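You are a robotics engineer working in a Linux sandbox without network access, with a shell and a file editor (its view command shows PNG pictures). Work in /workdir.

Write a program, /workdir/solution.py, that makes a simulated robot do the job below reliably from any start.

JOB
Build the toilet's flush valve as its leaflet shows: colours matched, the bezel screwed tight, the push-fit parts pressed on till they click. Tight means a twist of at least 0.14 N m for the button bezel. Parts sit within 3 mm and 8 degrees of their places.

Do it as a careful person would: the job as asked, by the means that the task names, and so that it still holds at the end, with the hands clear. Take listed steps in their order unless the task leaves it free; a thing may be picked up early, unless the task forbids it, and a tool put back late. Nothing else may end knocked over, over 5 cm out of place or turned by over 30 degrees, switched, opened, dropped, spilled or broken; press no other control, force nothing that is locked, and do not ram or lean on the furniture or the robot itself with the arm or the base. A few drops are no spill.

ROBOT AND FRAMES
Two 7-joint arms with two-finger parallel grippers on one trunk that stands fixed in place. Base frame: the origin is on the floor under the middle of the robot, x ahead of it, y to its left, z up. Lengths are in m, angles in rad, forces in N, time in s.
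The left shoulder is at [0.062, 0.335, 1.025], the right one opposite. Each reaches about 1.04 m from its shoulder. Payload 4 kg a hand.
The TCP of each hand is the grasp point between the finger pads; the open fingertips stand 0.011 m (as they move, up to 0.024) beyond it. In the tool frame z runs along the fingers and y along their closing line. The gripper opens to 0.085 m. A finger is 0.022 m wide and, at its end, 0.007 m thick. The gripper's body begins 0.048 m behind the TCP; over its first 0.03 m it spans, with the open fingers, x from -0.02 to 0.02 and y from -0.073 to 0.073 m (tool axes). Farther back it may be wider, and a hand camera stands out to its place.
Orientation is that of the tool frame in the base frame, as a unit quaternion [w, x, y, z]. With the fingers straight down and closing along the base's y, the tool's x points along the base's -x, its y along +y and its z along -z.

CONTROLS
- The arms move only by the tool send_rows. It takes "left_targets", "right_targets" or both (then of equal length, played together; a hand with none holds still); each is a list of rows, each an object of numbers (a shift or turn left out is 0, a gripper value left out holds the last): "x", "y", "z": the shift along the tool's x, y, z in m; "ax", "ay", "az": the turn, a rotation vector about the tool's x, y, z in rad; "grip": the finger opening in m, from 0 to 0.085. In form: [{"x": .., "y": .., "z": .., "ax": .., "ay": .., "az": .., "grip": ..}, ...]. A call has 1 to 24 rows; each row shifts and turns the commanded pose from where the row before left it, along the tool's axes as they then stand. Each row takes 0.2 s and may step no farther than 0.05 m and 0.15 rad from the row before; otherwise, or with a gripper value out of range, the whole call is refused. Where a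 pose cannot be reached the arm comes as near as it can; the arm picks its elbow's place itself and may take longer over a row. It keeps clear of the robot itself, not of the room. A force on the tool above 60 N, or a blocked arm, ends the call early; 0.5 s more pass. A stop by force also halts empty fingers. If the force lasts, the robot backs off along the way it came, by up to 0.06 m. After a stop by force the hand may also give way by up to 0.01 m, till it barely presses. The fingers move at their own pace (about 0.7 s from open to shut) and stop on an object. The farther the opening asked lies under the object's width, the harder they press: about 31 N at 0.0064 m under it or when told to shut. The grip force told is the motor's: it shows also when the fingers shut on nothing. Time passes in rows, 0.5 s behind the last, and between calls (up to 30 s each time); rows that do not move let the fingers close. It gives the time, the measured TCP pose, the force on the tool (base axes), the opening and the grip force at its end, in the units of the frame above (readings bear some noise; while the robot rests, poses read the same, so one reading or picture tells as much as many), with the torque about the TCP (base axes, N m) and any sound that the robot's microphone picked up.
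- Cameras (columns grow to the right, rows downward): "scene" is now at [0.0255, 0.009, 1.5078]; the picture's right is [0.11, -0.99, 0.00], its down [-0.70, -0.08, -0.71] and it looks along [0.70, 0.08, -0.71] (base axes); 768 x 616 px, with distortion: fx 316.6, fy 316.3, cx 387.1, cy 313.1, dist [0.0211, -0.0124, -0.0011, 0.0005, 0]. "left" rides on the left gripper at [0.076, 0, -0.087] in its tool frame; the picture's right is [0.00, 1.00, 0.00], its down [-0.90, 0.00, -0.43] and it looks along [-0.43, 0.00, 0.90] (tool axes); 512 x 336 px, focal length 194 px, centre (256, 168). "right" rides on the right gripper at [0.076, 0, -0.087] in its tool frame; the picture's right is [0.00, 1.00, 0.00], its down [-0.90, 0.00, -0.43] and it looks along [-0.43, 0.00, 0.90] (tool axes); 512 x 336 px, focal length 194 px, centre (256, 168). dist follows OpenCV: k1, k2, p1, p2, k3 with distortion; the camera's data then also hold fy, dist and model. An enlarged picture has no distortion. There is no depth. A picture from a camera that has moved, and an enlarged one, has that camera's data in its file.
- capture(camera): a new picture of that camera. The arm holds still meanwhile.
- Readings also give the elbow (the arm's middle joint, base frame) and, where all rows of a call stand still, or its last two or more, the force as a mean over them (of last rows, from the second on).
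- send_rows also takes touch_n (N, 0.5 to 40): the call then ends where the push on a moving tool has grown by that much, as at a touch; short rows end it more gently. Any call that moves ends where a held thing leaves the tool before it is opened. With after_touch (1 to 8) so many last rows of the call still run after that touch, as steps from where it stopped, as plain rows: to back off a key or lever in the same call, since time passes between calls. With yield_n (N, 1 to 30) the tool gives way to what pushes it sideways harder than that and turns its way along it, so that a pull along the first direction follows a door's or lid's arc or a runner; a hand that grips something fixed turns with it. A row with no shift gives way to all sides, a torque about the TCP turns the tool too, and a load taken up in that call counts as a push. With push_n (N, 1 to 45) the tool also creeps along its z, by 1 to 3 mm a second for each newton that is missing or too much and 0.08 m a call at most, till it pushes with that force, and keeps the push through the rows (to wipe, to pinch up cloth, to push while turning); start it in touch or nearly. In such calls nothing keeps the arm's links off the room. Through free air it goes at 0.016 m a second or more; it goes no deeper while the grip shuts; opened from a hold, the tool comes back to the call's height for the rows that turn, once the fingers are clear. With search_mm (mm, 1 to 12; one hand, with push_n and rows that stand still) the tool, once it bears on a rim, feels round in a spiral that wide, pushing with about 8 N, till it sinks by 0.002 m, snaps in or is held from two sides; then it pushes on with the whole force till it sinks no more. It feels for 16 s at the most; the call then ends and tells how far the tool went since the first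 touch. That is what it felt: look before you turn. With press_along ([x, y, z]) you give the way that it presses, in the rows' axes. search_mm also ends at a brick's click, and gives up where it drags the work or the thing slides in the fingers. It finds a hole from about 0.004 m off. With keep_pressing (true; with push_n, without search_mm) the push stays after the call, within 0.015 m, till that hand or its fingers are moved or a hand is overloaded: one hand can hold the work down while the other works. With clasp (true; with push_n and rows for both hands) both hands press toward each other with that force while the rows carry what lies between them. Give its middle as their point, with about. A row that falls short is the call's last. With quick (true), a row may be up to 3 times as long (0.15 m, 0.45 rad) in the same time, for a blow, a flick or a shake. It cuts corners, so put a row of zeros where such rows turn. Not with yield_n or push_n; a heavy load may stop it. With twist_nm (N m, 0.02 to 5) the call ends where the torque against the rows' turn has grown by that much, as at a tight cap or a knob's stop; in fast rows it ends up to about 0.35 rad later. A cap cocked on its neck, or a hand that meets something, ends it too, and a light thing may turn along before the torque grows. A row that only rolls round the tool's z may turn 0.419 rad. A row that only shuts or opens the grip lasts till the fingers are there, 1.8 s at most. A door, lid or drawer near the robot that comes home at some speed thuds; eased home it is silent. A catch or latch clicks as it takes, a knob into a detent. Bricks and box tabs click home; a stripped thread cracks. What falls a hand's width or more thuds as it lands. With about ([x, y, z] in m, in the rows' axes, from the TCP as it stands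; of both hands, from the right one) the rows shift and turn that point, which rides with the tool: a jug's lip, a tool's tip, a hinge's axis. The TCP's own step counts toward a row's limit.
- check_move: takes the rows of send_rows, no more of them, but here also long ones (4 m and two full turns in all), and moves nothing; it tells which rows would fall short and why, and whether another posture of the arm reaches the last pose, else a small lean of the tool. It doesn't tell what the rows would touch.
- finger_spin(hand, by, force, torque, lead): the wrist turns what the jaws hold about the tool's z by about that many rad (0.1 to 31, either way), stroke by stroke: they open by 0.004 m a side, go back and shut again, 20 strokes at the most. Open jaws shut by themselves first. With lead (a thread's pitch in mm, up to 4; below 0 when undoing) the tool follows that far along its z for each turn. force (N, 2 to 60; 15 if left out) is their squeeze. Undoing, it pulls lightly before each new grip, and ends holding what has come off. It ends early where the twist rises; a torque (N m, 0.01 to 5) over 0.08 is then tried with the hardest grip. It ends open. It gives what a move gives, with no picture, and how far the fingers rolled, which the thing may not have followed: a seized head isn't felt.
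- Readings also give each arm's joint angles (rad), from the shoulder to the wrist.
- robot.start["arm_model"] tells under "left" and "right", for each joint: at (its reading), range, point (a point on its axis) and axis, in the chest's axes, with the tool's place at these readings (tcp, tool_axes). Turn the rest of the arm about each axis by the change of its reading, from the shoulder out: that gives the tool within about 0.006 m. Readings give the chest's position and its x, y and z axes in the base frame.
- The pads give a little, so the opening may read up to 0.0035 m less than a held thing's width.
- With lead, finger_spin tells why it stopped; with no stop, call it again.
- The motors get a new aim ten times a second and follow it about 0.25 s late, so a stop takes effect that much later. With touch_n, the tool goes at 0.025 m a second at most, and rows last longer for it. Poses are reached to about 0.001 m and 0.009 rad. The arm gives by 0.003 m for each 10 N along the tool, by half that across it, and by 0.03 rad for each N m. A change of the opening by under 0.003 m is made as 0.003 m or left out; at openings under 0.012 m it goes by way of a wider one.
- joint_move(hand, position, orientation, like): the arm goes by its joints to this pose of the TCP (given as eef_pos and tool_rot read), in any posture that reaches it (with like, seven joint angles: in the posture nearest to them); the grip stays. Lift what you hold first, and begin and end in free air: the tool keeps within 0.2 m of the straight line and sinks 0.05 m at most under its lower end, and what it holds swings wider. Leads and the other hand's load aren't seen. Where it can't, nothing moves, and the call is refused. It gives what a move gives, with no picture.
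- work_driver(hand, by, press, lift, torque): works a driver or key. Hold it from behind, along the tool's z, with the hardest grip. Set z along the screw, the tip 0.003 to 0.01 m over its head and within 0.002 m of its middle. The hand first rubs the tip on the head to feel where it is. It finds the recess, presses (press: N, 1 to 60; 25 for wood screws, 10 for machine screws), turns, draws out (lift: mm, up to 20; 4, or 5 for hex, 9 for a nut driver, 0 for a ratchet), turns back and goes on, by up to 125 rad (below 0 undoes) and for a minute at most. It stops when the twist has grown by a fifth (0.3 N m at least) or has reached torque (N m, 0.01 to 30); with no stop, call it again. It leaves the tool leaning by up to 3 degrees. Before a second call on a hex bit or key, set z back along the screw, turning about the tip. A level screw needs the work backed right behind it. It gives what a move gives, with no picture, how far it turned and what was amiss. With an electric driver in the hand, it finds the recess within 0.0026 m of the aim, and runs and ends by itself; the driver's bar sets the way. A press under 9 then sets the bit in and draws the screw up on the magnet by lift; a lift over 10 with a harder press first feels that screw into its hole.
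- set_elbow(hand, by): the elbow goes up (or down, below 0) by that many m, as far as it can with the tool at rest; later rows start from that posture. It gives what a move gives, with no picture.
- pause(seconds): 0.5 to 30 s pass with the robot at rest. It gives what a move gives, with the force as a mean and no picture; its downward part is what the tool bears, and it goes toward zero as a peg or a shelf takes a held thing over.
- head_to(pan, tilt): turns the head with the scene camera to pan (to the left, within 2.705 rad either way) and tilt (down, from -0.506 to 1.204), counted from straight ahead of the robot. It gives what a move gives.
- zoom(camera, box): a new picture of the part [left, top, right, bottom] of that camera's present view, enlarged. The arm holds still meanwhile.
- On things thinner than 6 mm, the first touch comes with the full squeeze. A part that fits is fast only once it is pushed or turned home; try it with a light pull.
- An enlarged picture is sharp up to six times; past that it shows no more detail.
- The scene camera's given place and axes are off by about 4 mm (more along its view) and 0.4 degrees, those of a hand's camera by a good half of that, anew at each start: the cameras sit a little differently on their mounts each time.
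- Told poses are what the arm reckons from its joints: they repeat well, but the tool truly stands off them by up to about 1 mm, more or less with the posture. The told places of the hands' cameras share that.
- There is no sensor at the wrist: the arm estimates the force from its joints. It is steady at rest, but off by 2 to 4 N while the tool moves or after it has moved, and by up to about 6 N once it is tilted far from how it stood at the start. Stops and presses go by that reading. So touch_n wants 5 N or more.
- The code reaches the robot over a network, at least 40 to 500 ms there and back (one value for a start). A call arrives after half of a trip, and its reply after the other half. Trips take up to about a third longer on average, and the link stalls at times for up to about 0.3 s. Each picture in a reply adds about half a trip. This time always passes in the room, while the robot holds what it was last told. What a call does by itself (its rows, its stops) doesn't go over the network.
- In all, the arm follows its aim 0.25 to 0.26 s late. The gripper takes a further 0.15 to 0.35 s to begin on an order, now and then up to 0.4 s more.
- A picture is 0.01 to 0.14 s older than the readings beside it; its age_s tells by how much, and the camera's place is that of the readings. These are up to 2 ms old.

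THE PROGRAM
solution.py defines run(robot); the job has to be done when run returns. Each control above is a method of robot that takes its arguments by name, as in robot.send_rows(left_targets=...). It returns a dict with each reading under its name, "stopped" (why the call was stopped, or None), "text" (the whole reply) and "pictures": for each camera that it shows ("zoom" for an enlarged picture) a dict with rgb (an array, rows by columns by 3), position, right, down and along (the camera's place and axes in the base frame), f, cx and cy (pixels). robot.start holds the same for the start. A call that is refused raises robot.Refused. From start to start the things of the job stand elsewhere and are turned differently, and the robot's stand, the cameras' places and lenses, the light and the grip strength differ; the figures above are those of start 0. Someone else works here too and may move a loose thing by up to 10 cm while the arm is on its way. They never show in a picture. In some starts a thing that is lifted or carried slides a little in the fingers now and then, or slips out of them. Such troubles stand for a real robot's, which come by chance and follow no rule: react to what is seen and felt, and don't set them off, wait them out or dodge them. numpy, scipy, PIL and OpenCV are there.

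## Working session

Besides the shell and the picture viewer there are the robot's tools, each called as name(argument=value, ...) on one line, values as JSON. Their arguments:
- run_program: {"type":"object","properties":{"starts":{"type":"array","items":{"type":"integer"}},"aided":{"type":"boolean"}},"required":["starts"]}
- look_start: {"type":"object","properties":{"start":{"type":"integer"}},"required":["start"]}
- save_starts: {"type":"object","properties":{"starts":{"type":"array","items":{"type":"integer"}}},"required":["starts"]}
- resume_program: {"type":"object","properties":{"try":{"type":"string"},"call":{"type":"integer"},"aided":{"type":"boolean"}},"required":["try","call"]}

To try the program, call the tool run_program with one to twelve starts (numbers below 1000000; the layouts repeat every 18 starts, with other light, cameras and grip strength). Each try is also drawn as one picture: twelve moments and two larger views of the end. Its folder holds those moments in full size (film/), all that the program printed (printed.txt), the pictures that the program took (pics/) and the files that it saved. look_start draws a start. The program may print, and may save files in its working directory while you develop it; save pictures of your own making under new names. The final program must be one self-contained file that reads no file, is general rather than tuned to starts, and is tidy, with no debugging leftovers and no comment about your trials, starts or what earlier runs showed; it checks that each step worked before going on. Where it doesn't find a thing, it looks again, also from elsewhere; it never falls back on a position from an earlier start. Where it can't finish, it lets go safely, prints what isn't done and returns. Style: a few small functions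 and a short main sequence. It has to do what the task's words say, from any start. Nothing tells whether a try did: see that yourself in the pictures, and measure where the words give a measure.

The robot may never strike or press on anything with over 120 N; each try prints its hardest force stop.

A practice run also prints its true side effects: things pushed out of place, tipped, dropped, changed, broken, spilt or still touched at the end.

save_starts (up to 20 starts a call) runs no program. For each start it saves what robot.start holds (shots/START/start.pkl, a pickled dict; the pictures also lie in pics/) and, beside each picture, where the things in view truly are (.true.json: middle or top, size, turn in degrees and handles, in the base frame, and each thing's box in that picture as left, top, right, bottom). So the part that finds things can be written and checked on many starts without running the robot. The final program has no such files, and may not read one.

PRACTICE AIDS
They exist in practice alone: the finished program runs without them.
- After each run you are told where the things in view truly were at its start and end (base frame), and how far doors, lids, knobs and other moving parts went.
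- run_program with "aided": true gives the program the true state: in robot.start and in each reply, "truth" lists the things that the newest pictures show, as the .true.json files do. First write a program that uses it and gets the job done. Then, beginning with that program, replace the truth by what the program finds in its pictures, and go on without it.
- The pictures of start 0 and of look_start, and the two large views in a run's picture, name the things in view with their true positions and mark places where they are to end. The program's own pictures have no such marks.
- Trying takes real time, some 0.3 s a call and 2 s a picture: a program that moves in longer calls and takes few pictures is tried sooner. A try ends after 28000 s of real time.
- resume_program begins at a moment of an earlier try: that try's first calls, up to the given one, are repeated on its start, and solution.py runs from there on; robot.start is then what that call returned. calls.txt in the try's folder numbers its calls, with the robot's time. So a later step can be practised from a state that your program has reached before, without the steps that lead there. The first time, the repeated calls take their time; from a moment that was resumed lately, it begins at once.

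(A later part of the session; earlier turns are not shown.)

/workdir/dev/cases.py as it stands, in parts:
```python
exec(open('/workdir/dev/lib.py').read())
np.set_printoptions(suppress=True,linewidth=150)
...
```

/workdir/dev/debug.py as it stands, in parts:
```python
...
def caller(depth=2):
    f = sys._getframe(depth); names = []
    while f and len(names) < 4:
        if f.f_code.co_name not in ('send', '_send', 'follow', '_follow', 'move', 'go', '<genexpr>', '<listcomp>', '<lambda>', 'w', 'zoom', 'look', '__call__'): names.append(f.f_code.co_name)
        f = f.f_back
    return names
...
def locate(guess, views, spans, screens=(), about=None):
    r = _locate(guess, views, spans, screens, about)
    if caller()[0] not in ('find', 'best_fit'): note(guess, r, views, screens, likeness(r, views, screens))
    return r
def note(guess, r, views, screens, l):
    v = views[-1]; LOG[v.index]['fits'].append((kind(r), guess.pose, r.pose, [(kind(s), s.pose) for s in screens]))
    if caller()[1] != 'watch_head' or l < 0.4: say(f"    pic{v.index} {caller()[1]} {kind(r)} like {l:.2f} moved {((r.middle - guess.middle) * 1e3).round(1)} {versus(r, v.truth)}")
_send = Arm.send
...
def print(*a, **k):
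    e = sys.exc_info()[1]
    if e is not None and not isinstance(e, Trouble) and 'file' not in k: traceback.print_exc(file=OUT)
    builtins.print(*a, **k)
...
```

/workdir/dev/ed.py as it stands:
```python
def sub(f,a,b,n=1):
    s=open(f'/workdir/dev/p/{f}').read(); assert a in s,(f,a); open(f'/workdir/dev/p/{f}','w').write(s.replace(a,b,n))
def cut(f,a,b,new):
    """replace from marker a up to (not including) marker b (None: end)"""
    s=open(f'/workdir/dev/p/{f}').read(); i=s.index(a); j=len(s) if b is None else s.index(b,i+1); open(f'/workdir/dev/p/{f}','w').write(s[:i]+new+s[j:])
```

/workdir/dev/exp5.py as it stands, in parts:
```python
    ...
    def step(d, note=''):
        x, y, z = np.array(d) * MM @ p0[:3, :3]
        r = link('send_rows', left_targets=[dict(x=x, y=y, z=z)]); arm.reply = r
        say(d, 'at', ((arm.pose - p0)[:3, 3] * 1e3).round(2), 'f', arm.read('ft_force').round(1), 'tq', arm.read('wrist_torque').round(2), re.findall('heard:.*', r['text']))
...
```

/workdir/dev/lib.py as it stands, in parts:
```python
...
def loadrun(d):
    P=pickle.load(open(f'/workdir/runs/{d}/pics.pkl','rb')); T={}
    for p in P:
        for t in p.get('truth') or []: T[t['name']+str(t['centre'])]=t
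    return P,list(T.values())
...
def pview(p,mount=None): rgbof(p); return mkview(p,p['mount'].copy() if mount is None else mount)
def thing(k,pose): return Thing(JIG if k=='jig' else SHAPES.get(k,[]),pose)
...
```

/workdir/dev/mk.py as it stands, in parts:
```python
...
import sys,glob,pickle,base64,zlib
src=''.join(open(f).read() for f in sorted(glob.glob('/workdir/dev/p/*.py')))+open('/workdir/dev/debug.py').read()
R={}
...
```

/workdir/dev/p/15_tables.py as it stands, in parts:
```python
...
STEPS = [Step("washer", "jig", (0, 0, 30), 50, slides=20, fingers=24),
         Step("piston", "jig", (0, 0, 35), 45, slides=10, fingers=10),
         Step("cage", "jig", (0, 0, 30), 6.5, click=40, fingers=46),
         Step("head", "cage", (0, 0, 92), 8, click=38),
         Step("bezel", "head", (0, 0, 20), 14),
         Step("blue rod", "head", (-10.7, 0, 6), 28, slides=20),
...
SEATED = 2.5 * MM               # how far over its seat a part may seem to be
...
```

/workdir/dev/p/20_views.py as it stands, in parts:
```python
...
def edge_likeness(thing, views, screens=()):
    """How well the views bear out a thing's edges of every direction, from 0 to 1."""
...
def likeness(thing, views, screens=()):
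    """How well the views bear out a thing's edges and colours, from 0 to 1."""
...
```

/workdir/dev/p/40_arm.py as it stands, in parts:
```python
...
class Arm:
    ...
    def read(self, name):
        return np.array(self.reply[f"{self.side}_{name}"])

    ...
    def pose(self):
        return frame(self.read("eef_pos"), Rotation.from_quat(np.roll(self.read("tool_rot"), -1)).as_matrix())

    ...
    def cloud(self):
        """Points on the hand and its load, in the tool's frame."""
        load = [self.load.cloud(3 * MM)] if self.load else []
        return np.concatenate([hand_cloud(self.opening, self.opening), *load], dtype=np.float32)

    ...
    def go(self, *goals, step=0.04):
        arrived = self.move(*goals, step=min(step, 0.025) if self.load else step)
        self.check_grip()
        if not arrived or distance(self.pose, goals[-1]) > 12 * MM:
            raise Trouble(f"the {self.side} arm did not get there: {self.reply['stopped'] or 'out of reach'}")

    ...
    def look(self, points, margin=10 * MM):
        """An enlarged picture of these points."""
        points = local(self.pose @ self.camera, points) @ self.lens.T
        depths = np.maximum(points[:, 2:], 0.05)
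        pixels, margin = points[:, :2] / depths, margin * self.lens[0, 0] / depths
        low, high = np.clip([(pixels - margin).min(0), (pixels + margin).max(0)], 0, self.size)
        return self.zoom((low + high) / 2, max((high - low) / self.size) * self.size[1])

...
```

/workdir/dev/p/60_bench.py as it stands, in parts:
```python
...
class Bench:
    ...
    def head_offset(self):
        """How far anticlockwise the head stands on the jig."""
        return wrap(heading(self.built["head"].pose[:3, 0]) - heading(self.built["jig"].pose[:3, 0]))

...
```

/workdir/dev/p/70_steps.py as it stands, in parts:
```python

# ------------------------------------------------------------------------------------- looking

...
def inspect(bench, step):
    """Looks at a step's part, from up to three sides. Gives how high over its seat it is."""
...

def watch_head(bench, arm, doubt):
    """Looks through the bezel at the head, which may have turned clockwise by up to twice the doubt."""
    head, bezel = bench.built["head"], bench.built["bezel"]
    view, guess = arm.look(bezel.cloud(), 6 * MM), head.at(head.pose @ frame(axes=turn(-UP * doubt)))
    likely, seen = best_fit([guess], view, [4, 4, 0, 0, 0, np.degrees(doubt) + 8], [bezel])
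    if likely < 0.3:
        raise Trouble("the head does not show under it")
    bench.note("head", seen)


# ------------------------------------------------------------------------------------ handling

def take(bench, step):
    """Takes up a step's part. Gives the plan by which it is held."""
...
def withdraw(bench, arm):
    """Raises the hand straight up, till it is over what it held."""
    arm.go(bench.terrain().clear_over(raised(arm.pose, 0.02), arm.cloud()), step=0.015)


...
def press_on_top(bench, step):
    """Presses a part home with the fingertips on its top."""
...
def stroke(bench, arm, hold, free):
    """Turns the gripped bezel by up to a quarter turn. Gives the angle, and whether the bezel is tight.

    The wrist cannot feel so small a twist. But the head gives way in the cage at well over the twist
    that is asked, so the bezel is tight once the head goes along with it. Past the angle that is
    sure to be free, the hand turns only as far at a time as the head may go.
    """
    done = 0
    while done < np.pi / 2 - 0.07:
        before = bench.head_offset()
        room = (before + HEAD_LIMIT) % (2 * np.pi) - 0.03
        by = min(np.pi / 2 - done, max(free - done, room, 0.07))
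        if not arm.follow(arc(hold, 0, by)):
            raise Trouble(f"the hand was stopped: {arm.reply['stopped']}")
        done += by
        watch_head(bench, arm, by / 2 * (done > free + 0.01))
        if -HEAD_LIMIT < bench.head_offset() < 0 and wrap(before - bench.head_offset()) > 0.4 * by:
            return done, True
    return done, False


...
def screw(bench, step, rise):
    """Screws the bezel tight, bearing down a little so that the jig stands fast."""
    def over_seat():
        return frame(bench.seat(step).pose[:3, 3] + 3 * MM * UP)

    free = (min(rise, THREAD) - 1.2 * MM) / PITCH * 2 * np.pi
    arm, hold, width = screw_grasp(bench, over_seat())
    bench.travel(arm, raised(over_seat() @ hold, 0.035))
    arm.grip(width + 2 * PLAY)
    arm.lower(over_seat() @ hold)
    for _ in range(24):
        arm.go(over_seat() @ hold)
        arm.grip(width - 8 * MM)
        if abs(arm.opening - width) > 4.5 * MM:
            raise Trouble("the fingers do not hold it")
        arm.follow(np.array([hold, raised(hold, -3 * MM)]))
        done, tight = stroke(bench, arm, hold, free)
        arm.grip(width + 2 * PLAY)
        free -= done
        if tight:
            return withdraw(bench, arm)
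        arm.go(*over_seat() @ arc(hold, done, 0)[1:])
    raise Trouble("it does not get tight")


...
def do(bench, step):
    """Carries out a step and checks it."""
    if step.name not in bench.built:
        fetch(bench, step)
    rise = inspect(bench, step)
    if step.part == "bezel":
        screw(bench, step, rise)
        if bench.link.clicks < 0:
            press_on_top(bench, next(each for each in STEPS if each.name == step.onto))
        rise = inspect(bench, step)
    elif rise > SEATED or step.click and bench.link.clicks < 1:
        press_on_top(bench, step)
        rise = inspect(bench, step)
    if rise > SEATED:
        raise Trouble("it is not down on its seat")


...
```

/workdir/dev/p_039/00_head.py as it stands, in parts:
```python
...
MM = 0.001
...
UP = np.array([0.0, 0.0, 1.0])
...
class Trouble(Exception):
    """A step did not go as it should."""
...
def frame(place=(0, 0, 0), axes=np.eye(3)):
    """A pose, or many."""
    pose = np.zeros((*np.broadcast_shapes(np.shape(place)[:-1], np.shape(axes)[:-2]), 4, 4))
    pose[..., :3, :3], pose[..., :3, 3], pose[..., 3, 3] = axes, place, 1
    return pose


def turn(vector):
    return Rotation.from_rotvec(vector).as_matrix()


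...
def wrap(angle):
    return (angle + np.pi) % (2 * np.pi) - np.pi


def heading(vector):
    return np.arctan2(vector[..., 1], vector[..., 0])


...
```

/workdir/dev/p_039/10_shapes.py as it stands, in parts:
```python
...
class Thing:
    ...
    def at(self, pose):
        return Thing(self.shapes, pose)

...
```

```bash
cd /workdir; cat > /tmp/e5.py <<'EOF'
exec(open('/workdir/dev/ed.py').read())
cut('70_steps.py','    The wrist cannot feel so small','        before = bench.head_offset()','''    The wrist cannot feel so small a twist. But a head that is clicked in gives way only at well over
    the twist that is asked, so the bezel is tight once the head goes along with it. Past the angle
    that is sure to be free, the hand turns only as far at a time as the head may go.
    """
    done = 0
    while done < np.pi / 2 - 0.07 and bench.link.clicks >= 0:
''')
sub('70_steps.py','            return done, True\n','            return done, bench.link.clicks >= 0\n')
sub('70_steps.py','''        free -= done
        if tight:
            return withdraw(bench, arm)
''','''        free -= done
        if bench.link.clicks < 0:
            raise Trouble("the head has come loose")
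        if tight:
            return withdraw(bench, arm)
''')
cut('70_steps.py','    if step.part == "bezel":\n        screw','    if rise > SEATED:\n        raise','''    if step.part == "bezel":
        if bench.link.clicks < 0:
            press_on_top(bench, next(each for each in STEPS if each.name == step.onto))
        screw(bench, step, rise)
        rise = inspect(bench, step)
    elif rise > SEATED or bench.link.clicks < bool(step.click):
        press_on_top(bench, step)
        rise = inspect(bench, step)
''')
EOF
python /tmp/e5.py; sed -n '/^def stroke/,/^def arc/p;/^def do/,/^def clear_away/p' dev/p/70_steps.py
```

```text
def stroke(bench, arm, hold, free):
    """Turns the gripped bezel by up to a quarter turn. Gives the angle, and whether the bezel is tight.

    The wrist cannot feel so small a twist. But a head that is clicked in gives way only at well over
    the twist that is asked, so the bezel is tight once the head goes along with it. Past the angle
    that is sure to be free, the hand turns only as far at a time as the head may go.
    """
    done = 0
    while done < np.pi / 2 - 0.07 and bench.link.clicks >= 0:
        before = bench.head_offset()
        room = (before + HEAD_LIMIT) % (2 * np.pi) - 0.03
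        by = min(np.pi / 2 - done, max(free - done, room, 0.07))
        if not arm.follow(arc(hold, 0, by)):
            raise Trouble(f"the hand was stopped: {arm.reply['stopped']}")
        done += by
        watch_head(bench, arm, by / 2 * (done > free + 0.01))
        if -HEAD_LIMIT < bench.head_offset() < 0 and wrap(before - bench.head_offset()) > 0.4 * by:
            return done, bench.link.clicks >= 0
    return done, False


def arc(hold, begin, end):
def do(bench, step):
    """Carries out a step and checks it."""
    if step.name not in bench.built:
        fetch(bench, step)
    rise = inspect(bench, step)
    if step.part == "bezel":
        if bench.link.clicks < 0:
            press_on_top(bench, next(each for each in STEPS if each.name == step.onto))
        screw(bench, step, rise)
        rise = inspect(bench, step)
    elif rise > SEATED or bench.link.clicks < bool(step.click):
        press_on_top(bench, step)
        rise = inspect(bench, step)
    if rise > SEATED:
        raise Trouble("it is not down on its seat")


def clear_away(bench, step):
```

```bash
cd /workdir; cat > /tmp/t12.py <<'EOF'
exec(open('/workdir/dev/lib.py').read())
for d in '041_start0 041_start9 041_start10 041_start17 039_start4 039_start5 039_start6 039_start14 032_start1 032_start3 030_start8'.split():
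    P,_=loadrun(d); W=[p for p in P if p['kind'][0]=='watch_head' and p['fits']]; R=[];E=[];X=[]
    for p in W[::4]:
        v=pview(p); k,g,r,scr=p['fits'][-1]; h=thing(k,r); S=[thing(*s) for s in scr]
        R.append(likeness(h,[v],S)); E.append(edge_likeness(h,[v],S))
    for p in W[::15]:
        v=pview(p); k,g,r,scr=p['fits'][-1]; h=thing(k,r); S=[thing(*s) for s in scr]; o=[]
        for by in np.arange(12)*np.pi/6+0.25:
            f=locate(h.at(h.pose@frame(axes=turn(-UP*by))),[v],[4,4,0,0,0,18],S); e=np.degrees(wrap(heading(f.pose[:3,0])-heading(r[:3,0])))
            if abs(e)>3: o.append((round(likeness(f,[v],S),2),round(edge_likeness(f,[v],S),2),round(e)))
        X.append((max(o),12-len(o)))
    print(d,'right',np.round([min(R),np.median(R)],2),'edge',np.round(min(E),2),'wrong',[(tuple(map(float,a)),b) for a,b in X])
EOF
OMP_NUM_THREADS=1 python /tmp/t12.py
```

```text
041_start0 right [0.66 0.69] edge 0.66 wrong [((0.14, 0.26, 47.0), 2), ((0.23, 0.35, 42.0), 2), ((0.13, 0.25, -41.0), 2)]
041_start9 right [0.57 0.65] edge 0.57 wrong [((0.19, 0.29, 53.0), 2), ((0.11, 0.2, -42.0), 2), ((0.19, 0.28, -33.0), 2)]
041_start10 right [0.66 0.69] edge 0.66 wrong [((0.23, 0.32, -26.0), 2), ((0.17, 0.28, 50.0), 2)]
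041_start17 right [0.68 0.7 ] edge 0.68 wrong [((0.21, 0.34, 55.0), 2), ((0.19, 0.32, -33.0), 2), ((0.17, 0.28, -50.0), 2)]
039_start4 right [0.63 0.7 ] edge 0.63 wrong [((0.19, 0.32, -36.0), 2), ((0.21, 0.35, 49.0), 2), ((0.23, 0.37, 54.0), 2), ((0.2, 0.34, -54.0), 2), ((0.16, 0.35, 53.0), 2), ((0.18, 0.33, -53.0), 2), ((0.12, 0.37, 68.0), 2)]
039_start5 right [0.58 0.66] edge 0.58 wrong [((0.11, 0.22, -42.0), 2), ((0.14, 0.28, -54.0), 2), ((0.19, 0.28, -36.0), 2)]
039_start6 right [0.62 0.63] edge 0.62 wrong [((0.18, 0.31, 52.0), 2), ((0.15, 0.25, -55.0), 2), ((0.13, 0.2, -42.0), 2)]
039_start14 right [0.59 0.66] edge 0.59 wrong [((0.11, 0.18, -36.0), 2), ((0.1, 0.62, 180.0), 2), ((0.18, 0.29, -28.0), 2)]
032_start1 right [0.6  0.64] edge 0.6 wrong [((0.2, 0.29, -50.0), 2), ((0.12, 0.2, 43.0), 2), ((0.16, 0.24, 48.0), 2)]
032_start3 right [0.57 0.63] edge 0.57 wrong [((0.13, 0.22, -29.0), 2), ((0.11, 0.64, -180.0), 2), ((0.15, 0.26, -40.0), 2)]
030_start8 right [0.61 0.72] edge 0.69 wrong [((0.14, 0.23, -35.0), 2), ((0.17, 0.28, 39.0), 2)]
```

```bash
cd /workdir; cat > /tmp/e6.py <<'EOF'
exec(open('/workdir/dev/ed.py').read())
cut('70_steps.py','def watch_head(','# ---------------------------------------------------------------------------------'+'--- handling','''def watch_head(bench, arm, doubt):
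    """Looks through the bezel at the head: up to twice the doubt clockwise from where it was, then all round."""
    head, screens = bench.built["head"], [bench.built["bezel"]]
    views = [arm.look(screens[0].cloud(), 6 * MM)]
    for angles, span in ([doubt], np.degrees(doubt) + 8), (np.arange(12) * np.pi / 6, 18):
        for angle in angles:
            seen = locate(head.at(head.pose @ frame(axes=turn(-UP * angle))), views, [4, 4, 0, 0, 0, span], screens)
            if likeness(seen, views, screens) > 0.38:
                return bench.note("head", seen)
    raise Trouble("the head does not show under it")


''')
sub('70_steps.py','''if each.name == step.onto))
''','''if each.name == step.onto))
            bench.link.clicks = 0
''')
s=open('/workdir/dev/debug.py').read()
s=s.replace("if caller()[1] != 'watch_head' or l < 0.4","if 'watch_head' not in caller()[:2] or l < 0.45")
open('/workdir/dev/debug.py','w').write(s)
EOF
python /tmp/e6.py; python dev/mk.py
```

```text
91344 []
```

run_program(starts=[20,25,29,31,48], aided=true)

```text
start 20: the program ran to its end; ended at 1438 s after 934 calls; force stops 0; side effects: none; picture: runs/047_start20/film.png
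truly, at the start (base frame, m): flush valve outlet middle [0.572, 0.041, 0.876], turned -18.0 degrees; seal washer middle [0.518, 0.258, 0.843], turned -90.0 degrees; lift piston middle [0.643, 0.337, 0.873], turned -11.0 degrees; blue float middle [0.625, -0.268, 0.854], turned -89.0 degrees; blue push rod middle [0.491, -0.28, 0.852], turned 175.0 degrees; green float middle [0.539, -0.253, 0.847], turned -50.0 degrees; green push rod middle [0.485, -0.221, 0.852], turned -153.0 degrees; valve cage middle [0.621, 0.428, 0.882], turned -90.0 degrees; valve head middle [0.519, 0.428, 0.849], turned -90.0 degrees; button bezel middle [0.518, 0.343, 0.841], turned -90.0 degrees; overflow tube middle [0.592, 0.233, 0.879], turned -118.0 degrees; overflow funnel middle [0.63, -0.205, 0.85], turned -89.0 degrees; float stop middle [0.599, -0.133, 0.834], turned 14.0 degrees; float stop middle [0.511, -0.182, 0.838], turned -2.0 degrees; large flush button middle [0.582, -0.328, 0.842], turned 135.0 degrees; small flush button middle [0.587, -0.416, 0.842], turned -54.0 degrees
truly, at the end (base frame, m): flush valve outlet middle [0.571, 0.04, 0.876], turned -19.0 degrees; seal washer middle [0.571, 0.04, 0.86], turned -107.0 degrees; lift piston middle [0.571, 0.041, 0.904], turned -9.0 degrees; blue float middle [0.514, 0.089, 0.88], turned -29.0 degrees; blue push rod middle [0.562, 0.045, 0.976], turned -147.0 degrees; green float middle [0.496, 0.036, 0.873], turned -52.0 degrees; green push rod middle [0.584, 0.036, 0.976], turned -121.0 degrees; valve cage middle [0.571, 0.04, 0.908], turned -93.0 degrees; valve head middle [0.571, 0.041, 0.967], turned -22.0 degrees; button bezel middle [0.571, 0.041, 0.979], turned -66.0 degrees; overflow tube middle [0.647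, 0.015, 0.906], turned -46.0 degrees; overflow funnel middle [0.647, 0.015, 0.959], turned -48.0 degrees; float stop middle [0.496, 0.036, 0.923], turned 13.0 degrees; float stop middle [0.514, 0.089, 0.923], turned 0.0 degrees; large flush button middle [0.562, 0.045, 0.994], turned 85.0 degrees; small flush button middle [0.584, 0.036, 0.994], turned 27.0 degrees
cage: it is not where it was seen
The valve is built.
MB 538 cpu 269 pics 202 last funnel

start 25: the program ran to its end; ended at 1332 s after 832 calls; force stops 0; side effects: none; picture: runs/047_start25/film.png
truly, at the start (base frame, m): flush valve outlet middle [0.587, 0.135, 0.876], turned 179.0 degrees; seal washer middle [0.509, 0.3, 0.843], turned -90.0 degrees; lift piston middle [0.625, 0.354, 0.873], turned -156.0 degrees; blue float middle [0.6, -0.213, 0.854], turned -88.0 degrees; blue push rod middle [0.563, -0.339, 0.852], turned 170.0 degrees; green float middle [0.539, -0.155, 0.847], turned -88.0 degrees; green push rod middle [0.488, -0.274, 0.852], turned 7.0 degrees; valve cage middle [0.61, 0.47, 0.882], turned -90.0 degrees; valve head middle [0.49, 0.479, 0.849], turned 46.0 degrees; button bezel middle [0.511, 0.367, 0.841], turned -4.0 degrees; overflow tube middle [0.611, 0.3, 0.879], turned -90.0 degrees; overflow funnel middle [0.604, -0.151, 0.85], turned -88.0 degrees; float stop middle [0.514, -0.087, 0.834], turned -150.0 degrees; float stop middle [0.497, -0.214, 0.838], turned -23.0 degrees; large flush button middle [0.539, -0.255, 0.842], turned -65.0 degrees; small flush button middle [0.637, -0.333, 0.842], turned 68.0 degrees
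truly, at the end (base frame, m): flush valve outlet middle [0.587, 0.135, 0.876], turned 179.0 degrees; seal washer middle [0.587, 0.136, 0.86], turned -71.0 degrees; lift piston middle [0.587, 0.135, 0.904], turned -157.0 degrees; blue float middle [0.657, 0.107, 0.88], turned 71.0 degrees; blue push rod middle [0.598, 0.135, 0.976], turned -78.0 degrees; green float middle [0.658, 0.162, 0.873], turned -15.0 degrees; green push rod middle [0.573, 0.136, 0.976], turned 13.0 degrees; valve cage middle [0.587, 0.135, 0.908], turned -95.0 degrees; valve head middle [0.587, 0.135, 0.967], turned 175.0 degrees; button bezel middle [0.587, 0.135, 0.979], turned -13.0 degrees; overflow tube middle [0.507, 0.136, 0.906], turned -90.0 degrees; overflow funnel middle [0.507, 0.136, 0.959], turned -69.0 degrees; float stop middle [0.658, 0.162, 0.923], turned -101.0 degrees; float stop middle [0.657, 0.106, 0.923], turned 2.0 degrees; large flush button middle [0.598, 0.135, 0.994], turned -86.0 degrees; small flush button middle [0.573, 0.136, 0.994], turned 102.0 degrees
The valve is built.
MB 489 cpu 229 pics 171 last funnel

start 29: the program ran to its end; ended at 1425 s after 923 calls; force stops 0; side effects: none; picture: runs/047_start29/film.png
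truly, at the start (base frame, m): flush valve outlet middle [0.638, 0.054, 0.876], turned 98.0 degrees; seal washer middle [0.622, 0.279, 0.843], turned -86.0 degrees; lift piston middle [0.683, 0.36, 0.873], turned -142.0 degrees; blue float middle [0.613, -0.181, 0.854], turned 59.0 degrees; blue push rod middle [0.719, -0.32, 0.852], turned -90.0 degrees; green float middle [0.609, -0.26, 0.847], turned -149.0 degrees; green push rod middle [0.571, -0.311, 0.852], turned -16.0 degrees; valve cage middle [0.712, 0.455, 0.882], turned -86.0 degrees; valve head middle [0.588, 0.449, 0.849], turned 170.0 degrees; button bezel middle [0.609, 0.356, 0.841], turned -76.0 degrees; overflow tube middle [0.7, 0.265, 0.879], turned -92.0 degrees; overflow funnel middle [0.724, -0.198, 0.85], turned -90.0 degrees; float stop middle [0.654, -0.132, 0.834], turned -104.0 degrees; float stop middle [0.674, -0.269, 0.838], turned 117.0 degrees; large flush button middle [0.582, -0.37, 0.842], turned -134.0 degrees; small flush button middle [0.686, -0.335, 0.842], turned -12.0 degrees
truly, at the end (base frame, m): flush valve outlet middle [0.638, 0.054, 0.876], turned 98.0 degrees; seal washer middle [0.638, 0.054, 0.86], turned -88.0 degrees; lift piston middle [0.639, 0.054, 0.904], turned 173.0 degrees; blue float middle [0.621, -0.019, 0.88], turned 18.0 degrees; blue push rod middle [0.639, 0.043, 0.976], turned -37.0 degrees; green float middle [0.677, -0.011, 0.873], turned -32.0 degrees; green push rod middle [0.637, 0.067, 0.976], turned -6.0 degrees; valve cage middle [0.638, 0.054, 0.908], turned -109.0 degrees; valve head middle [0.638, 0.054, 0.967], turned 97.0 degrees; button bezel middle [0.638, 0.054, 0.979], turned -128.0 degrees; overflow tube middle [0.627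, 0.133, 0.906], turned -143.0 degrees; overflow funnel middle [0.627, 0.133, 0.959], turned -30.0 degrees; float stop middle [0.621, -0.019, 0.923], turned -143.0 degrees; float stop middle [0.676, -0.011, 0.923], turned 109.0 degrees; large flush button middle [0.639, 0.043, 0.994], turned -147.0 degrees; small flush button middle [0.637, 0.067, 0.994], turned 26.0 degrees
head: it is not where it was seen
The valve is built.
MB 547 cpu 283 pics 194 last funnel

start 31: the program ran to its end; ended at 1572 s after 832 calls; force stops 0; side effects: none; picture: runs/047_start31/film.png
truly, at the start (base frame, m): flush valve outlet middle [0.661, 0.098, 0.876], turned -174.0 degrees; seal washer middle [0.631, 0.324, 0.843], turned -87.0 degrees; lift piston middle [0.702, 0.39, 0.873], turned 102.0 degrees; blue float middle [0.667, -0.083, 0.85], turned 108.0 degrees; blue push rod middle [0.637, -0.247, 0.852], turned 159.0 degrees; green float middle [0.597, -0.086, 0.843], turned 178.0 degrees; green push rod middle [0.691, -0.295, 0.852], turned -143.0 degrees; valve cage middle [0.723, 0.5, 0.882], turned -87.0 degrees; valve head middle [0.63, 0.511, 0.849], turned -83.0 degrees; button bezel middle [0.613, 0.411, 0.841], turned -85.0 degrees; overflow tube middle [0.733, 0.33, 0.879], turned -87.0 degrees; overflow funnel middle [0.691, -0.222, 0.85], turned 176.0 degrees; float stop middle [0.595, -0.141, 0.838], turned -24.0 degrees; float stop middle [0.629, -0.205, 0.838], turned 46.0 degrees; large flush button middle [0.583, -0.283, 0.842], turned 22.0 degrees; small flush button middle [0.582, -0.182, 0.842], turned 62.0 degrees
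truly, at the end (base frame, m): flush valve outlet middle [0.661, 0.098, 0.876], turned -174.0 degrees; seal washer middle [0.661, 0.098, 0.86], turned -121.0 degrees; lift piston middle [0.661, 0.098, 0.904], turned 100.0 degrees; blue float middle [0.733, 0.076, 0.88], turned 100.0 degrees; blue push rod middle [0.671, 0.098, 0.976], turned 168.0 degrees; green float middle [0.728, 0.133, 0.873], turned 174.0 degrees; green push rod middle [0.646, 0.096, 0.976], turned -118.0 degrees; valve cage middle [0.661, 0.098, 0.908], turned -93.0 degrees; valve head middle [0.66, 0.098, 0.967], turned -175.0 degrees; button bezel middle [0.66, 0.098, 0.979], turned -91.0 degrees; overflow tube middle [0.581, 0.09, 0.906], turned -91.0 degrees; overflow funnel middle [0.581, 0.09, 0.959], turned -109.0 degrees; float stop middle [0.733, 0.077, 0.923], turned 10.0 degrees; float stop middle [0.727, 0.133, 0.923], turned -20.0 degrees; large flush button middle [0.671, 0.098, 0.994], turned 18.0 degrees; small flush button middle [0.646, 0.096, 0.994], turned 60.0 degrees
The valve is built.
MB 478 cpu 214 pics 170 last funnel

start 48: the program ran to its end; ended at 1635 s after 1009 calls; force stops 0; side effects: none; picture: runs/047_start48/film.png
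truly, at the start (base frame, m): flush valve outlet middle [0.515, -0.033, 0.876], turned -129.0 degrees; seal washer middle [0.478, 0.187, 0.843], turned -91.0 degrees; lift piston middle [0.566, 0.248, 0.873], turned -42.0 degrees; blue float middle [0.574, -0.386, 0.854], turned -90.0 degrees; blue push rod middle [0.524, -0.397, 0.852], turned 40.0 degrees; green float middle [0.518, -0.24, 0.843], turned 100.0 degrees; green push rod middle [0.448, -0.415, 0.852], turned -109.0 degrees; valve cage middle [0.582, 0.356, 0.882], turned -91.0 degrees; valve head middle [0.48, 0.357, 0.849], turned -91.0 degrees; button bezel middle [0.479, 0.272, 0.841], turned -91.0 degrees; overflow tube middle [0.58, 0.186, 0.879], turned -91.0 degrees; overflow funnel middle [0.463, -0.23, 0.846], turned 86.0 degrees; float stop middle [0.526, -0.354, 0.838], turned -57.0 degrees; float stop middle [0.46, -0.367, 0.838], turned -39.0 degrees; large flush button middle [0.523, -0.507, 0.842], turned 0.0 degrees; small flush button middle [0.457, -0.502, 0.842], turned 165.0 degrees
truly, at the end (base frame, m): flush valve outlet middle [0.515, -0.033, 0.876], turned -129.0 degrees; seal washer middle [0.515, -0.033, 0.86], turned -88.0 degrees; lift piston middle [0.516, -0.033, 0.904], turned 51.0 degrees; blue float middle [0.581, 0.004, 0.88], turned 37.0 degrees; blue push rod middle [0.524, -0.026, 0.976], turned 41.0 degrees; green float middle [0.537, 0.039, 0.873], turned -169.0 degrees; valve cage middle [0.515, -0.033, 0.908], turned -90.0 degrees; valve head middle [0.516, -0.033, 0.967], turned -135.0 degrees; button bezel middle [0.516, -0.033, 0.979], turned -119.0 degrees; overflow tube middle [0.466, -0.096, 0.906], turned -79.0 degrees; overflow funnel middle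 [0.466, -0.096, 0.959], turned 130.0 degrees; float stop middle [0.581, 0.004, 0.923], turned 47.0 degrees; float stop middle [0.537, 0.039, 0.923], turned -14.0 degrees; large flush button middle [0.524, -0.026, 0.994], turned 141.0 degrees; small flush button middle [0.506, -0.042, 0.994], turned 127.0 degrees; valve fittings tray middle [0.515, -0.396, 0.84], turned -89.0 degrees
blue float: it is not where it was seen
The valve is built.
MB 599 cpu 260 pics 225 last funnel
```

```bash
cd /workdir; python /tmp/sum.py "047_*"
```

```text
# 047_start20
 cage 171: <43 look_over 0.08 e63.9> !!180 it is not where it was seen; stockyaw -18.3/-18.0 [] 
 head 298: P4.6l P4.6l in1.2 i:21(-2,0)z-5.2 SNAP r0.0 
 bezel 340: in6.2 r6.2 POP SNAP off-3.7[-66.0, -22.0, -19.0] r0.2 
 small button 674: P5.7r P5.4r in0.4 i:9(-2,-2)z-0.7 SNAP r0.1 
 green float 746: <171 line_up 0.39 e0.8> in34.7 r-0.3 
 stop of the blue float 779: P4.2l P4.2l in0.6 i:14(-1,1)z-1.1 SNAP r-0.4 
 tube 852: <192 line_up 0.36 e1.4> in0.9 i:16(-2,0)z-1.3 SNAP r-0.8 
# 047_start25
 bezel 248: in6.3 POP SNAP r6.1 off-3.9[-13.0, 175.0, 179.0] r0.0 
 small button 568: P6.1r P6.1r in0.7 i:11(-0,-3)z-1.0 SNAP <127 see_jig 0.38 e0.5> r1.0 
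 stop of the blue float 674: P3.7l P3.7l in0.5 i:18(-1,0)z-1.7 SNAP r-0.0 
 stop of the green float 713: P3.3l P3.3l in0.7 i:19(-2,-1)z-1.2 SNAP r0.1 
# 047_start29
 head 211: P3.1l P3.1l <50 look_over 0.09 e74.5> !!220 it is not where it was seen; stockyaw 98.4/98.0 [] 
 bezel 362: in5.9 r6.1 off-1.6[-128.0, 97.0, 98.0] r-0.1 
 large button 625: P4.9r P4.9r in0.1 SNAP r-0.2 
 small button 659: P5.0r P5.0r in0.9 i:11(-1,-4)z-0.6 SNAP r0.3 
 blue float 696: in3.2 <156 see_jig 0.38 e1.2> r1.1 
 stop of the blue float 766: P3.4r P3.4r in0.5 i:15(-3,-5)z-2.6 SNAP r-0.4 
 stop of the green float 805: P3.5r P3.5r in-0.8 SNAP r-0.4 
# 047_start31
 bezel 252: in6.0 r6.2 POP SNAP off-1.4[-92.0, -176.0, -174.0] r0.3 
 blue rod 464: P3.3r P3.3r in11.1 r0.6 
 green rod 499: P3.4r P3.4r in18.3 r-0.3 
 small button 570: P5.0l P5.0l in0.5 i:6(2,2)z-0.8 SNAP r0.5 
 stop of the blue float 674: P5.6l P5.6l in0.8 i:14(0,1)z-1.2 SNAP r-0.6 
 stop of the green float 713: P4.2l P4.2l in0.3 i:13(-3,1)z-1.2 SNAP r-0.3 
# 047_start48
SHORT ['get_acquainted', 'acq'] left [-1.1 0.7 -7.9] 2.0 [ 0.572 0.777 stockyaw -128.7/-129.0 [] 
 bezel 252: in6.5 r6.1 POP SNAP off-6.0[-119.0, -135.0, -129.0] r0.3 
 small button 654: P3.5r P3.5r in0.5 i:6(-1,-2)z-1.4 SNAP r0.1 
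 blue float 690: <157 look_over 0.04 e54.9> !!700 it is not where it was seen; stockyaw -128.6/-129.0 [] 
 blue float 778: in46.2 <187 see_jig 0.06 e1.5> !!811 the jig is not where it was seen; r0.3 
 green float 816: P3.2r in1.1 r0.9 
 stop of the blue float 849: P3.3r P3.3r in-0.1 i:14(-4,-3)z-2.2 SNAP r-0.1 
```

```bash
cd /workdir && cp -r dev/p dev/p_047 && wc -l dev/p/*.py && ls runs | tail -20 && cat dev/mk.py && cat dev/debug.py
```

```text
   85 dev/p/00_head.py
  166 dev/p/10_shapes.py
   98 dev/p/15_tables.py
  221 dev/p/20_views.py
  105 dev/p/25_survey.py
   36 dev/p/27_find.py
   61 dev/p/30_hand.py
  202 dev/p/40_arm.py
  112 dev/p/50_terrain.py
  172 dev/p/60_bench.py
  386 dev/p/70_steps.py
 1644 total
038_start1
039_start14
039_start4
039_start5
039_start6
040_start14
041_start0
041_start10
041_start17
041_start9
042_start5
043_start9
044_start9
045_start9
046_start9
047_start20
047_start25
047_start29
047_start31
047_start48
# usage: mk.py [run:call ...] [extra.py ...]  -> dev build, with states for resuming
import sys,glob,pickle,base64,zlib
src=''.join(open(f).read() for f in sorted(glob.glob('/workdir/dev/p/*.py')))+open('/workdir/dev/debug.py').read()
R={}
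for a in sys.argv[1:]:
    if ':' in a:
        d,c=a.split(':'); c=int(c); S=pickle.load(open(f'/workdir/runs/{d}/states.pkl','rb'))
        t=float([l for l in open(f'/workdir/runs/{d}/calls.txt') if l.split()[0]==str(c)][0].split()[1])
        import numpy as np
        def plain(x):
            if isinstance(x,dict): return {k:plain(v) for k,v in x.items()}
            if isinstance(x,(list,tuple)): return [plain(v) for v in x]
            return x.tolist() if isinstance(x,(np.ndarray,np.generic)) else x
        R[t]=(c,plain(S[c]),S['unknown'].tobytes())
src+=f"\nimport base64,zlib\nRESUME.update(pickle.loads(zlib.decompress(base64.b64decode({base64.b64encode(zlib.compress(pickle.dumps(R),9))!r}))))\n"
for a in sys.argv[1:]:
    if a.endswith('.py'): src+='\n'+open(a).read()
open('/workdir/solution.py','w').write(src); compile(src,'s','exec'); print(len(src),list(R))


import pickle, time, sys, traceback
LOG = []; TAG = ['']; TRUTH = {}; B = [None]; OUT = open('log.txt', 'w')
NAMES={'washer':'seal washer','piston':'lift piston','cage':'valve cage','head':'valve head','bezel':'button bezel','blue rod':'blue push rod','green rod':'green push rod','large button':'large flush button','small button':'small flush button','blue float':'blue float','green float':'green float','stop':'float stop','tube':'overflow tube','funnel':'overflow funnel'}
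np.set_printoptions(suppress=True, linewidth=200)
def say(*a): print(*a, file=OUT, flush=True)
def caller(depth=2):
    f = sys._getframe(depth); names = []
    while f and len(names) < 4:
        if f.f_code.co_name not in ('send', '_send', 'follow', '_follow', 'move', 'go', '<genexpr>', '<listcomp>', '<lambda>', 'w', 'zoom', 'look', '__call__'): names.append(f.f_code.co_name)
        f = f.f_back
    return names
_View = View.__init__
def _init(self, picture, mount, hand):
    _View(self, picture, mount, hand)
    if hand is None: return
    f = sys._getframe(1); arm = f.f_locals['self']
    self.index = len(LOG); self.truth = f.f_locals['picture'].get('truth')
    d = dict(picture, tool=hand.pose, hand=arm.side, width=arm.opening, kind=caller(), truth=self.truth, mount=mount.copy(), tag=TAG[0], time=arm.reply['time_s'], fits=[])
    d['rgb'] = cv2.imencode('.jpg', picture['rgb'], [1, 97])[1] if len(LOG) >= 28 else picture['rgb']
    LOG.append(d)
View.__init__ = _init
def extra(r):
    return re.sub(r'stopped in row (\d+).*?as was asked.*?got', r'TOUCH row \1', extra0(r))
def extra0(r):
    return ' | '.join(l for l in r['text'].split('\n') if l and 'joints allow' not in l and not any(l.startswith(a) for a in ('left_', 'right_', 'chest', 'head pan', 'time_s')))
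def kind(thing): return next((k for k, v in SHAPES.items() if v is thing.shapes), 'jig' if thing.shapes[0] is JIG[0] else '?')
def versus(thing, truth):
    k = kind(thing); ts = [t for t in truth or [] if t['name'] == NAMES.get(k, 'flush valve outlet')]
    if not ts: return ''
    if k == 'jig': thing = Thing(JIG, thing.pose)
    h = local(thing.pose, thing.cloud(MM))[:, 2].max(); c = carry(thing.pose, [0, 0, h / 2]); t = min(ts, key=lambda t: np.linalg.norm(c - t['centre']))
    return f"err{((c - t['centre']) * 1e3).round(1)} tilt {np.degrees(tilt(thing.pose)):.1f}/{t['tilt']}" + (f" yaw {np.degrees(heading(thing.pose[:3, 0])):.1f}/{t['yaw']}" if k in ('head', 'jig') else '')
_locate = locate
def locate(guess, views, spans, screens=(), about=None):
    r = _locate(guess, views, spans, screens, about)
    if caller()[0] not in ('find', 'best_fit'): note(guess, r, views, screens, likeness(r, views, screens))
    return r
def note(guess, r, views, screens, l):
    v = views[-1]; LOG[v.index]['fits'].append((kind(r), guess.pose, r.pose, [(kind(s), s.pose) for s in screens]))
    if 'watch_head' not in caller()[:2] or l < 0.45: say(f"    pic{v.index} {caller()[1]} {kind(r)} like {l:.2f} moved {((r.middle - guess.middle) * 1e3).round(1)} {versus(r, v.truth)}")
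_send = Arm.send
def send(self, rows, **k):
    ok = _send(self, rows, **k); N[0] += 1; c = caller(); t = extra(self.reply)
    if TRACE: TRACE[0].append((self.read('ft_force'), self.pose[2, 3], ''.join(re.findall('heard: ([a-z, ]*)', t)).upper())); return ok
    if k or not ok or 'heard' in t or c[:2] == ['grip', 'close_on']:
        say(f"    [{CALLS[0]}] t{self.reply['time_s']:.0f} {'<'.join(c[:2])} {k if k and 'press_along' not in k else ''} z{(self.pose[2, 3] - (B[0].floor or 0)) * 1e3:.1f} w{self.opening * 1e3:.1f} f{self.read('ft_force').round(1)} tq{self.read('wrist_torque')[2]:.2f} {t[:260]}")
    return ok
Arm.send = send; N = [0]; CALLS = [0]
_follow = Arm.follow
def follow(self, poses, **k):
    ok = _follow(self, poses, **k); e = (self.pose - poses[-1])[:3, 3] * 1e3
    if ok and 400 > np.linalg.norm(e) > 5 and not k and caller()[0] not in ('screw', 'stroke', 'press'): say('    SHORT', caller()[:2], self.side, e.round(1), self.strain(poses).max().round(2), self.read('joint angles'), extra(self.reply)[:300])
    return ok
Arm.follow = follow
_plan = Bench.plan
def plan(self, step):
    p = _plan(self, step); say(f"  plan {p.cost:.1f} {p.arm.side} aim{aim_angles((self.loose[step].pose @ p.tool)[:3, :3]).round(2)} flaw {p.grasp.flaw:.1f} w{p.grasp.width} {'RELAY' if p.stopover is not None else ''}"); return p
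Bench.plan = plan
_slide = slide_on
def slide_on(bench, arm, step, seated):
    say(f"  slide_on seated z{(seated[2, 3] - bench.floor) * 1e3:.1f} aim{aim_angles(seated[:3, :3]).round(2)} mouth {step.mouth}"); r = _slide(bench, arm, step, seated)
    say(f"  in: {r} off {((arm.pose - seated)[:3, 3] * 1e3).round(1)}"); return r
_inspect = inspect
def inspect(bench, step):
    r = _inspect(bench, step); say(f"  rise {r * 1e3:.1f}"); return r
_watch = watch_head
def watch_head(bench, arm, doubt):
    turned, free = sys._getframe(1).f_locals.get('by', 0), doubt == 0; _watch(bench, arm, doubt); T = {t['name']: t['yaw'] for t in LOG[-1]['truth'] or []}
    say(f"    turn {np.degrees(turned):.0f} {'free' if free else ''} offset {np.degrees(bench.head_offset()):.1f} true {[T.get(n) for n in ('button bezel', 'valve head', 'flush valve outlet')]} f{arm.read('ft_force').round(0)}")
_best = best_fit
def best_fit(guesses, view, spans, screens=(), about=None, trust=0.85):
    l, r = _best(guesses, view, spans, screens, about, trust); note(guesses[0], r, [view], screens, l); return l, r
_ti = Trouble.__init__
def _tinit(self, *a): _ti(self, *a); say('  TROUBLE', CALLS[0], caller()[:3], *a)
Trouble.__init__ = _tinit
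_stock = Bench.take_stock
def stock(b, views):
    _stock(b, views); truth = [t for v in views for t in v.truth or []]; bad = []
    for s in b.todo:
        if s.name in b.built: continue
        v = versus(b.loose[s], truth) if s in b.loose else 'MISSING'
        if v == 'MISSING' or v and np.abs(np.array(v[4:v.index(']')].split(), float)).max() > 4 or tilt(b.loose[s].pose) > .1: bad.append(f'{s.name} {v}')
    say('  stock', versus(b.built['jig'], truth), bad); dump(b)
Bench.take_stock = stock
_do = do
def do(bench, step):
    TAG[0] = step.name; B[0] = bench; say(f"== {step.name} call {CALLS[0]} cpu {time.process_time():.0f}"); dump(bench); _do(bench, step)
def dump(b):
    STATES[CALLS[0]] = dict(todo=[STEPS.index(s) for s in b.todo], built={k: (kind(t), t.pose) for k, t in b.built.items()}, loose={STEPS.index(s): t.pose for s, t in b.loose.items()},
        trays=[t.pose for t in b.trays], floor=b.floor, mounts=[a.mount.copy() for a in b.arms])
    STATES['unknown'] = np.uint8(np.minimum(b.unknown * 4, 255))
STATES = {}
_Bench = Bench.__init__
def _binit(self, robot): B[0] = self; self.floor = None; _Bench(self, robot)
Bench.__init__ = _binit
class Counting:
    def __init__(self, robot): self.r = robot
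    def __getattr__(self, n):
        a = getattr(self.r, n)
        if n in ('start', 'Refused'): return a
        def w(**k):
            CALLS[0] += 1; r = a(**k)
            if n != 'send_rows' and 'heard' in r['text']: say('    ', n, re.findall('heard:.*', r['text']))
            return r
        return w
RESUME = {}
import builtins
def print(*a, **k):
    e = sys.exc_info()[1]
    if e is not None and not isinstance(e, Trouble) and 'file' not in k: traceback.print_exc(file=OUT)
    builtins.print(*a, **k)
_unwind = Arm.unwind
def unwind(self):
    q = self.read('joint angles'); _unwind(self)
    if np.abs(q - self.POSTURE).max() > 0.8 or np.abs(self.read('joint angles') - self.POSTURE).max() > 0.25: say('    unwind', self.side, q.round(1), self.read('joint angles').round(1), self.pose[:3, 3].round(3))
Arm.unwind = unwind
_acq = Bench.get_acquainted
def acq(b):
    t = b.link.robot.start['time_s']
    if t < 1: return _acq(b)
    c, s, u = RESUME[min(RESUME, key=lambda k: abs(k - t))]; CALLS[0] += c; A = np.array
    b.todo = [STEPS[i] for i in s['todo']]; b.floor = s['floor']
    b.built = {k: Thing(JIG if n == 'jig' else SHAPES[n], A(p)) for k, (n, p) in s['built'].items()}
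    b.loose = {STEPS[i]: Thing(SHAPES[STEPS[i].part], A(p)) for i, p in s['loose'].items()}
    b.trays = [Thing(t, A(p)) for t, p in zip(TRAYS, s['trays'])]
    b.unknown = np.frombuffer(u, np.uint8).reshape(Terrain.SHAPE).astype(np.float32) / 4
    for a, m in zip(b.arms, s['mounts']): a.mount[:] = m
Bench.get_acquainted = acq
_run = run
def _alarm(*a): raise RuntimeError('watchdog')
def run(robot):
    import signal, resource
    resource.setrlimit(resource.RLIMIT_DATA, (1100 << 20, 1100 << 20))
    try: signal.signal(signal.SIGALRM, _alarm); signal.alarm(3600)
    except ValueError: pass
    try: _run(Counting(robot))
    except Exception: traceback.print_exc(file=OUT); print(traceback.format_exc()[-120:])
    OUT.flush(); pickle.dump(LOG, open('pics.pkl', 'wb')); pickle.dump(STATES, open('states.pkl', 'wb')); print('MB', resource.getrusage(0).ru_maxrss >> 10, 'cpu', round(time.process_time()), 'pics', len(LOG), 'last', TAG[0])

_press = Arm.press
def press(self, force, depth):
    TRACE[:] = [[]]; p0 = self.pose; c = caller()[0]; _press(self, force, depth); t = TRACE.pop()
    say(f"    [{CALLS[0]}] PRESS {c} " + ' '.join(f"{f[2]:.0f}({f[0]:.0f},{f[1]:.0f})z{(z - p0[2, 3]) * 1e3:.1f}{s}" for f, z, s in t))
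Arm.press = press; TRACE = []
```

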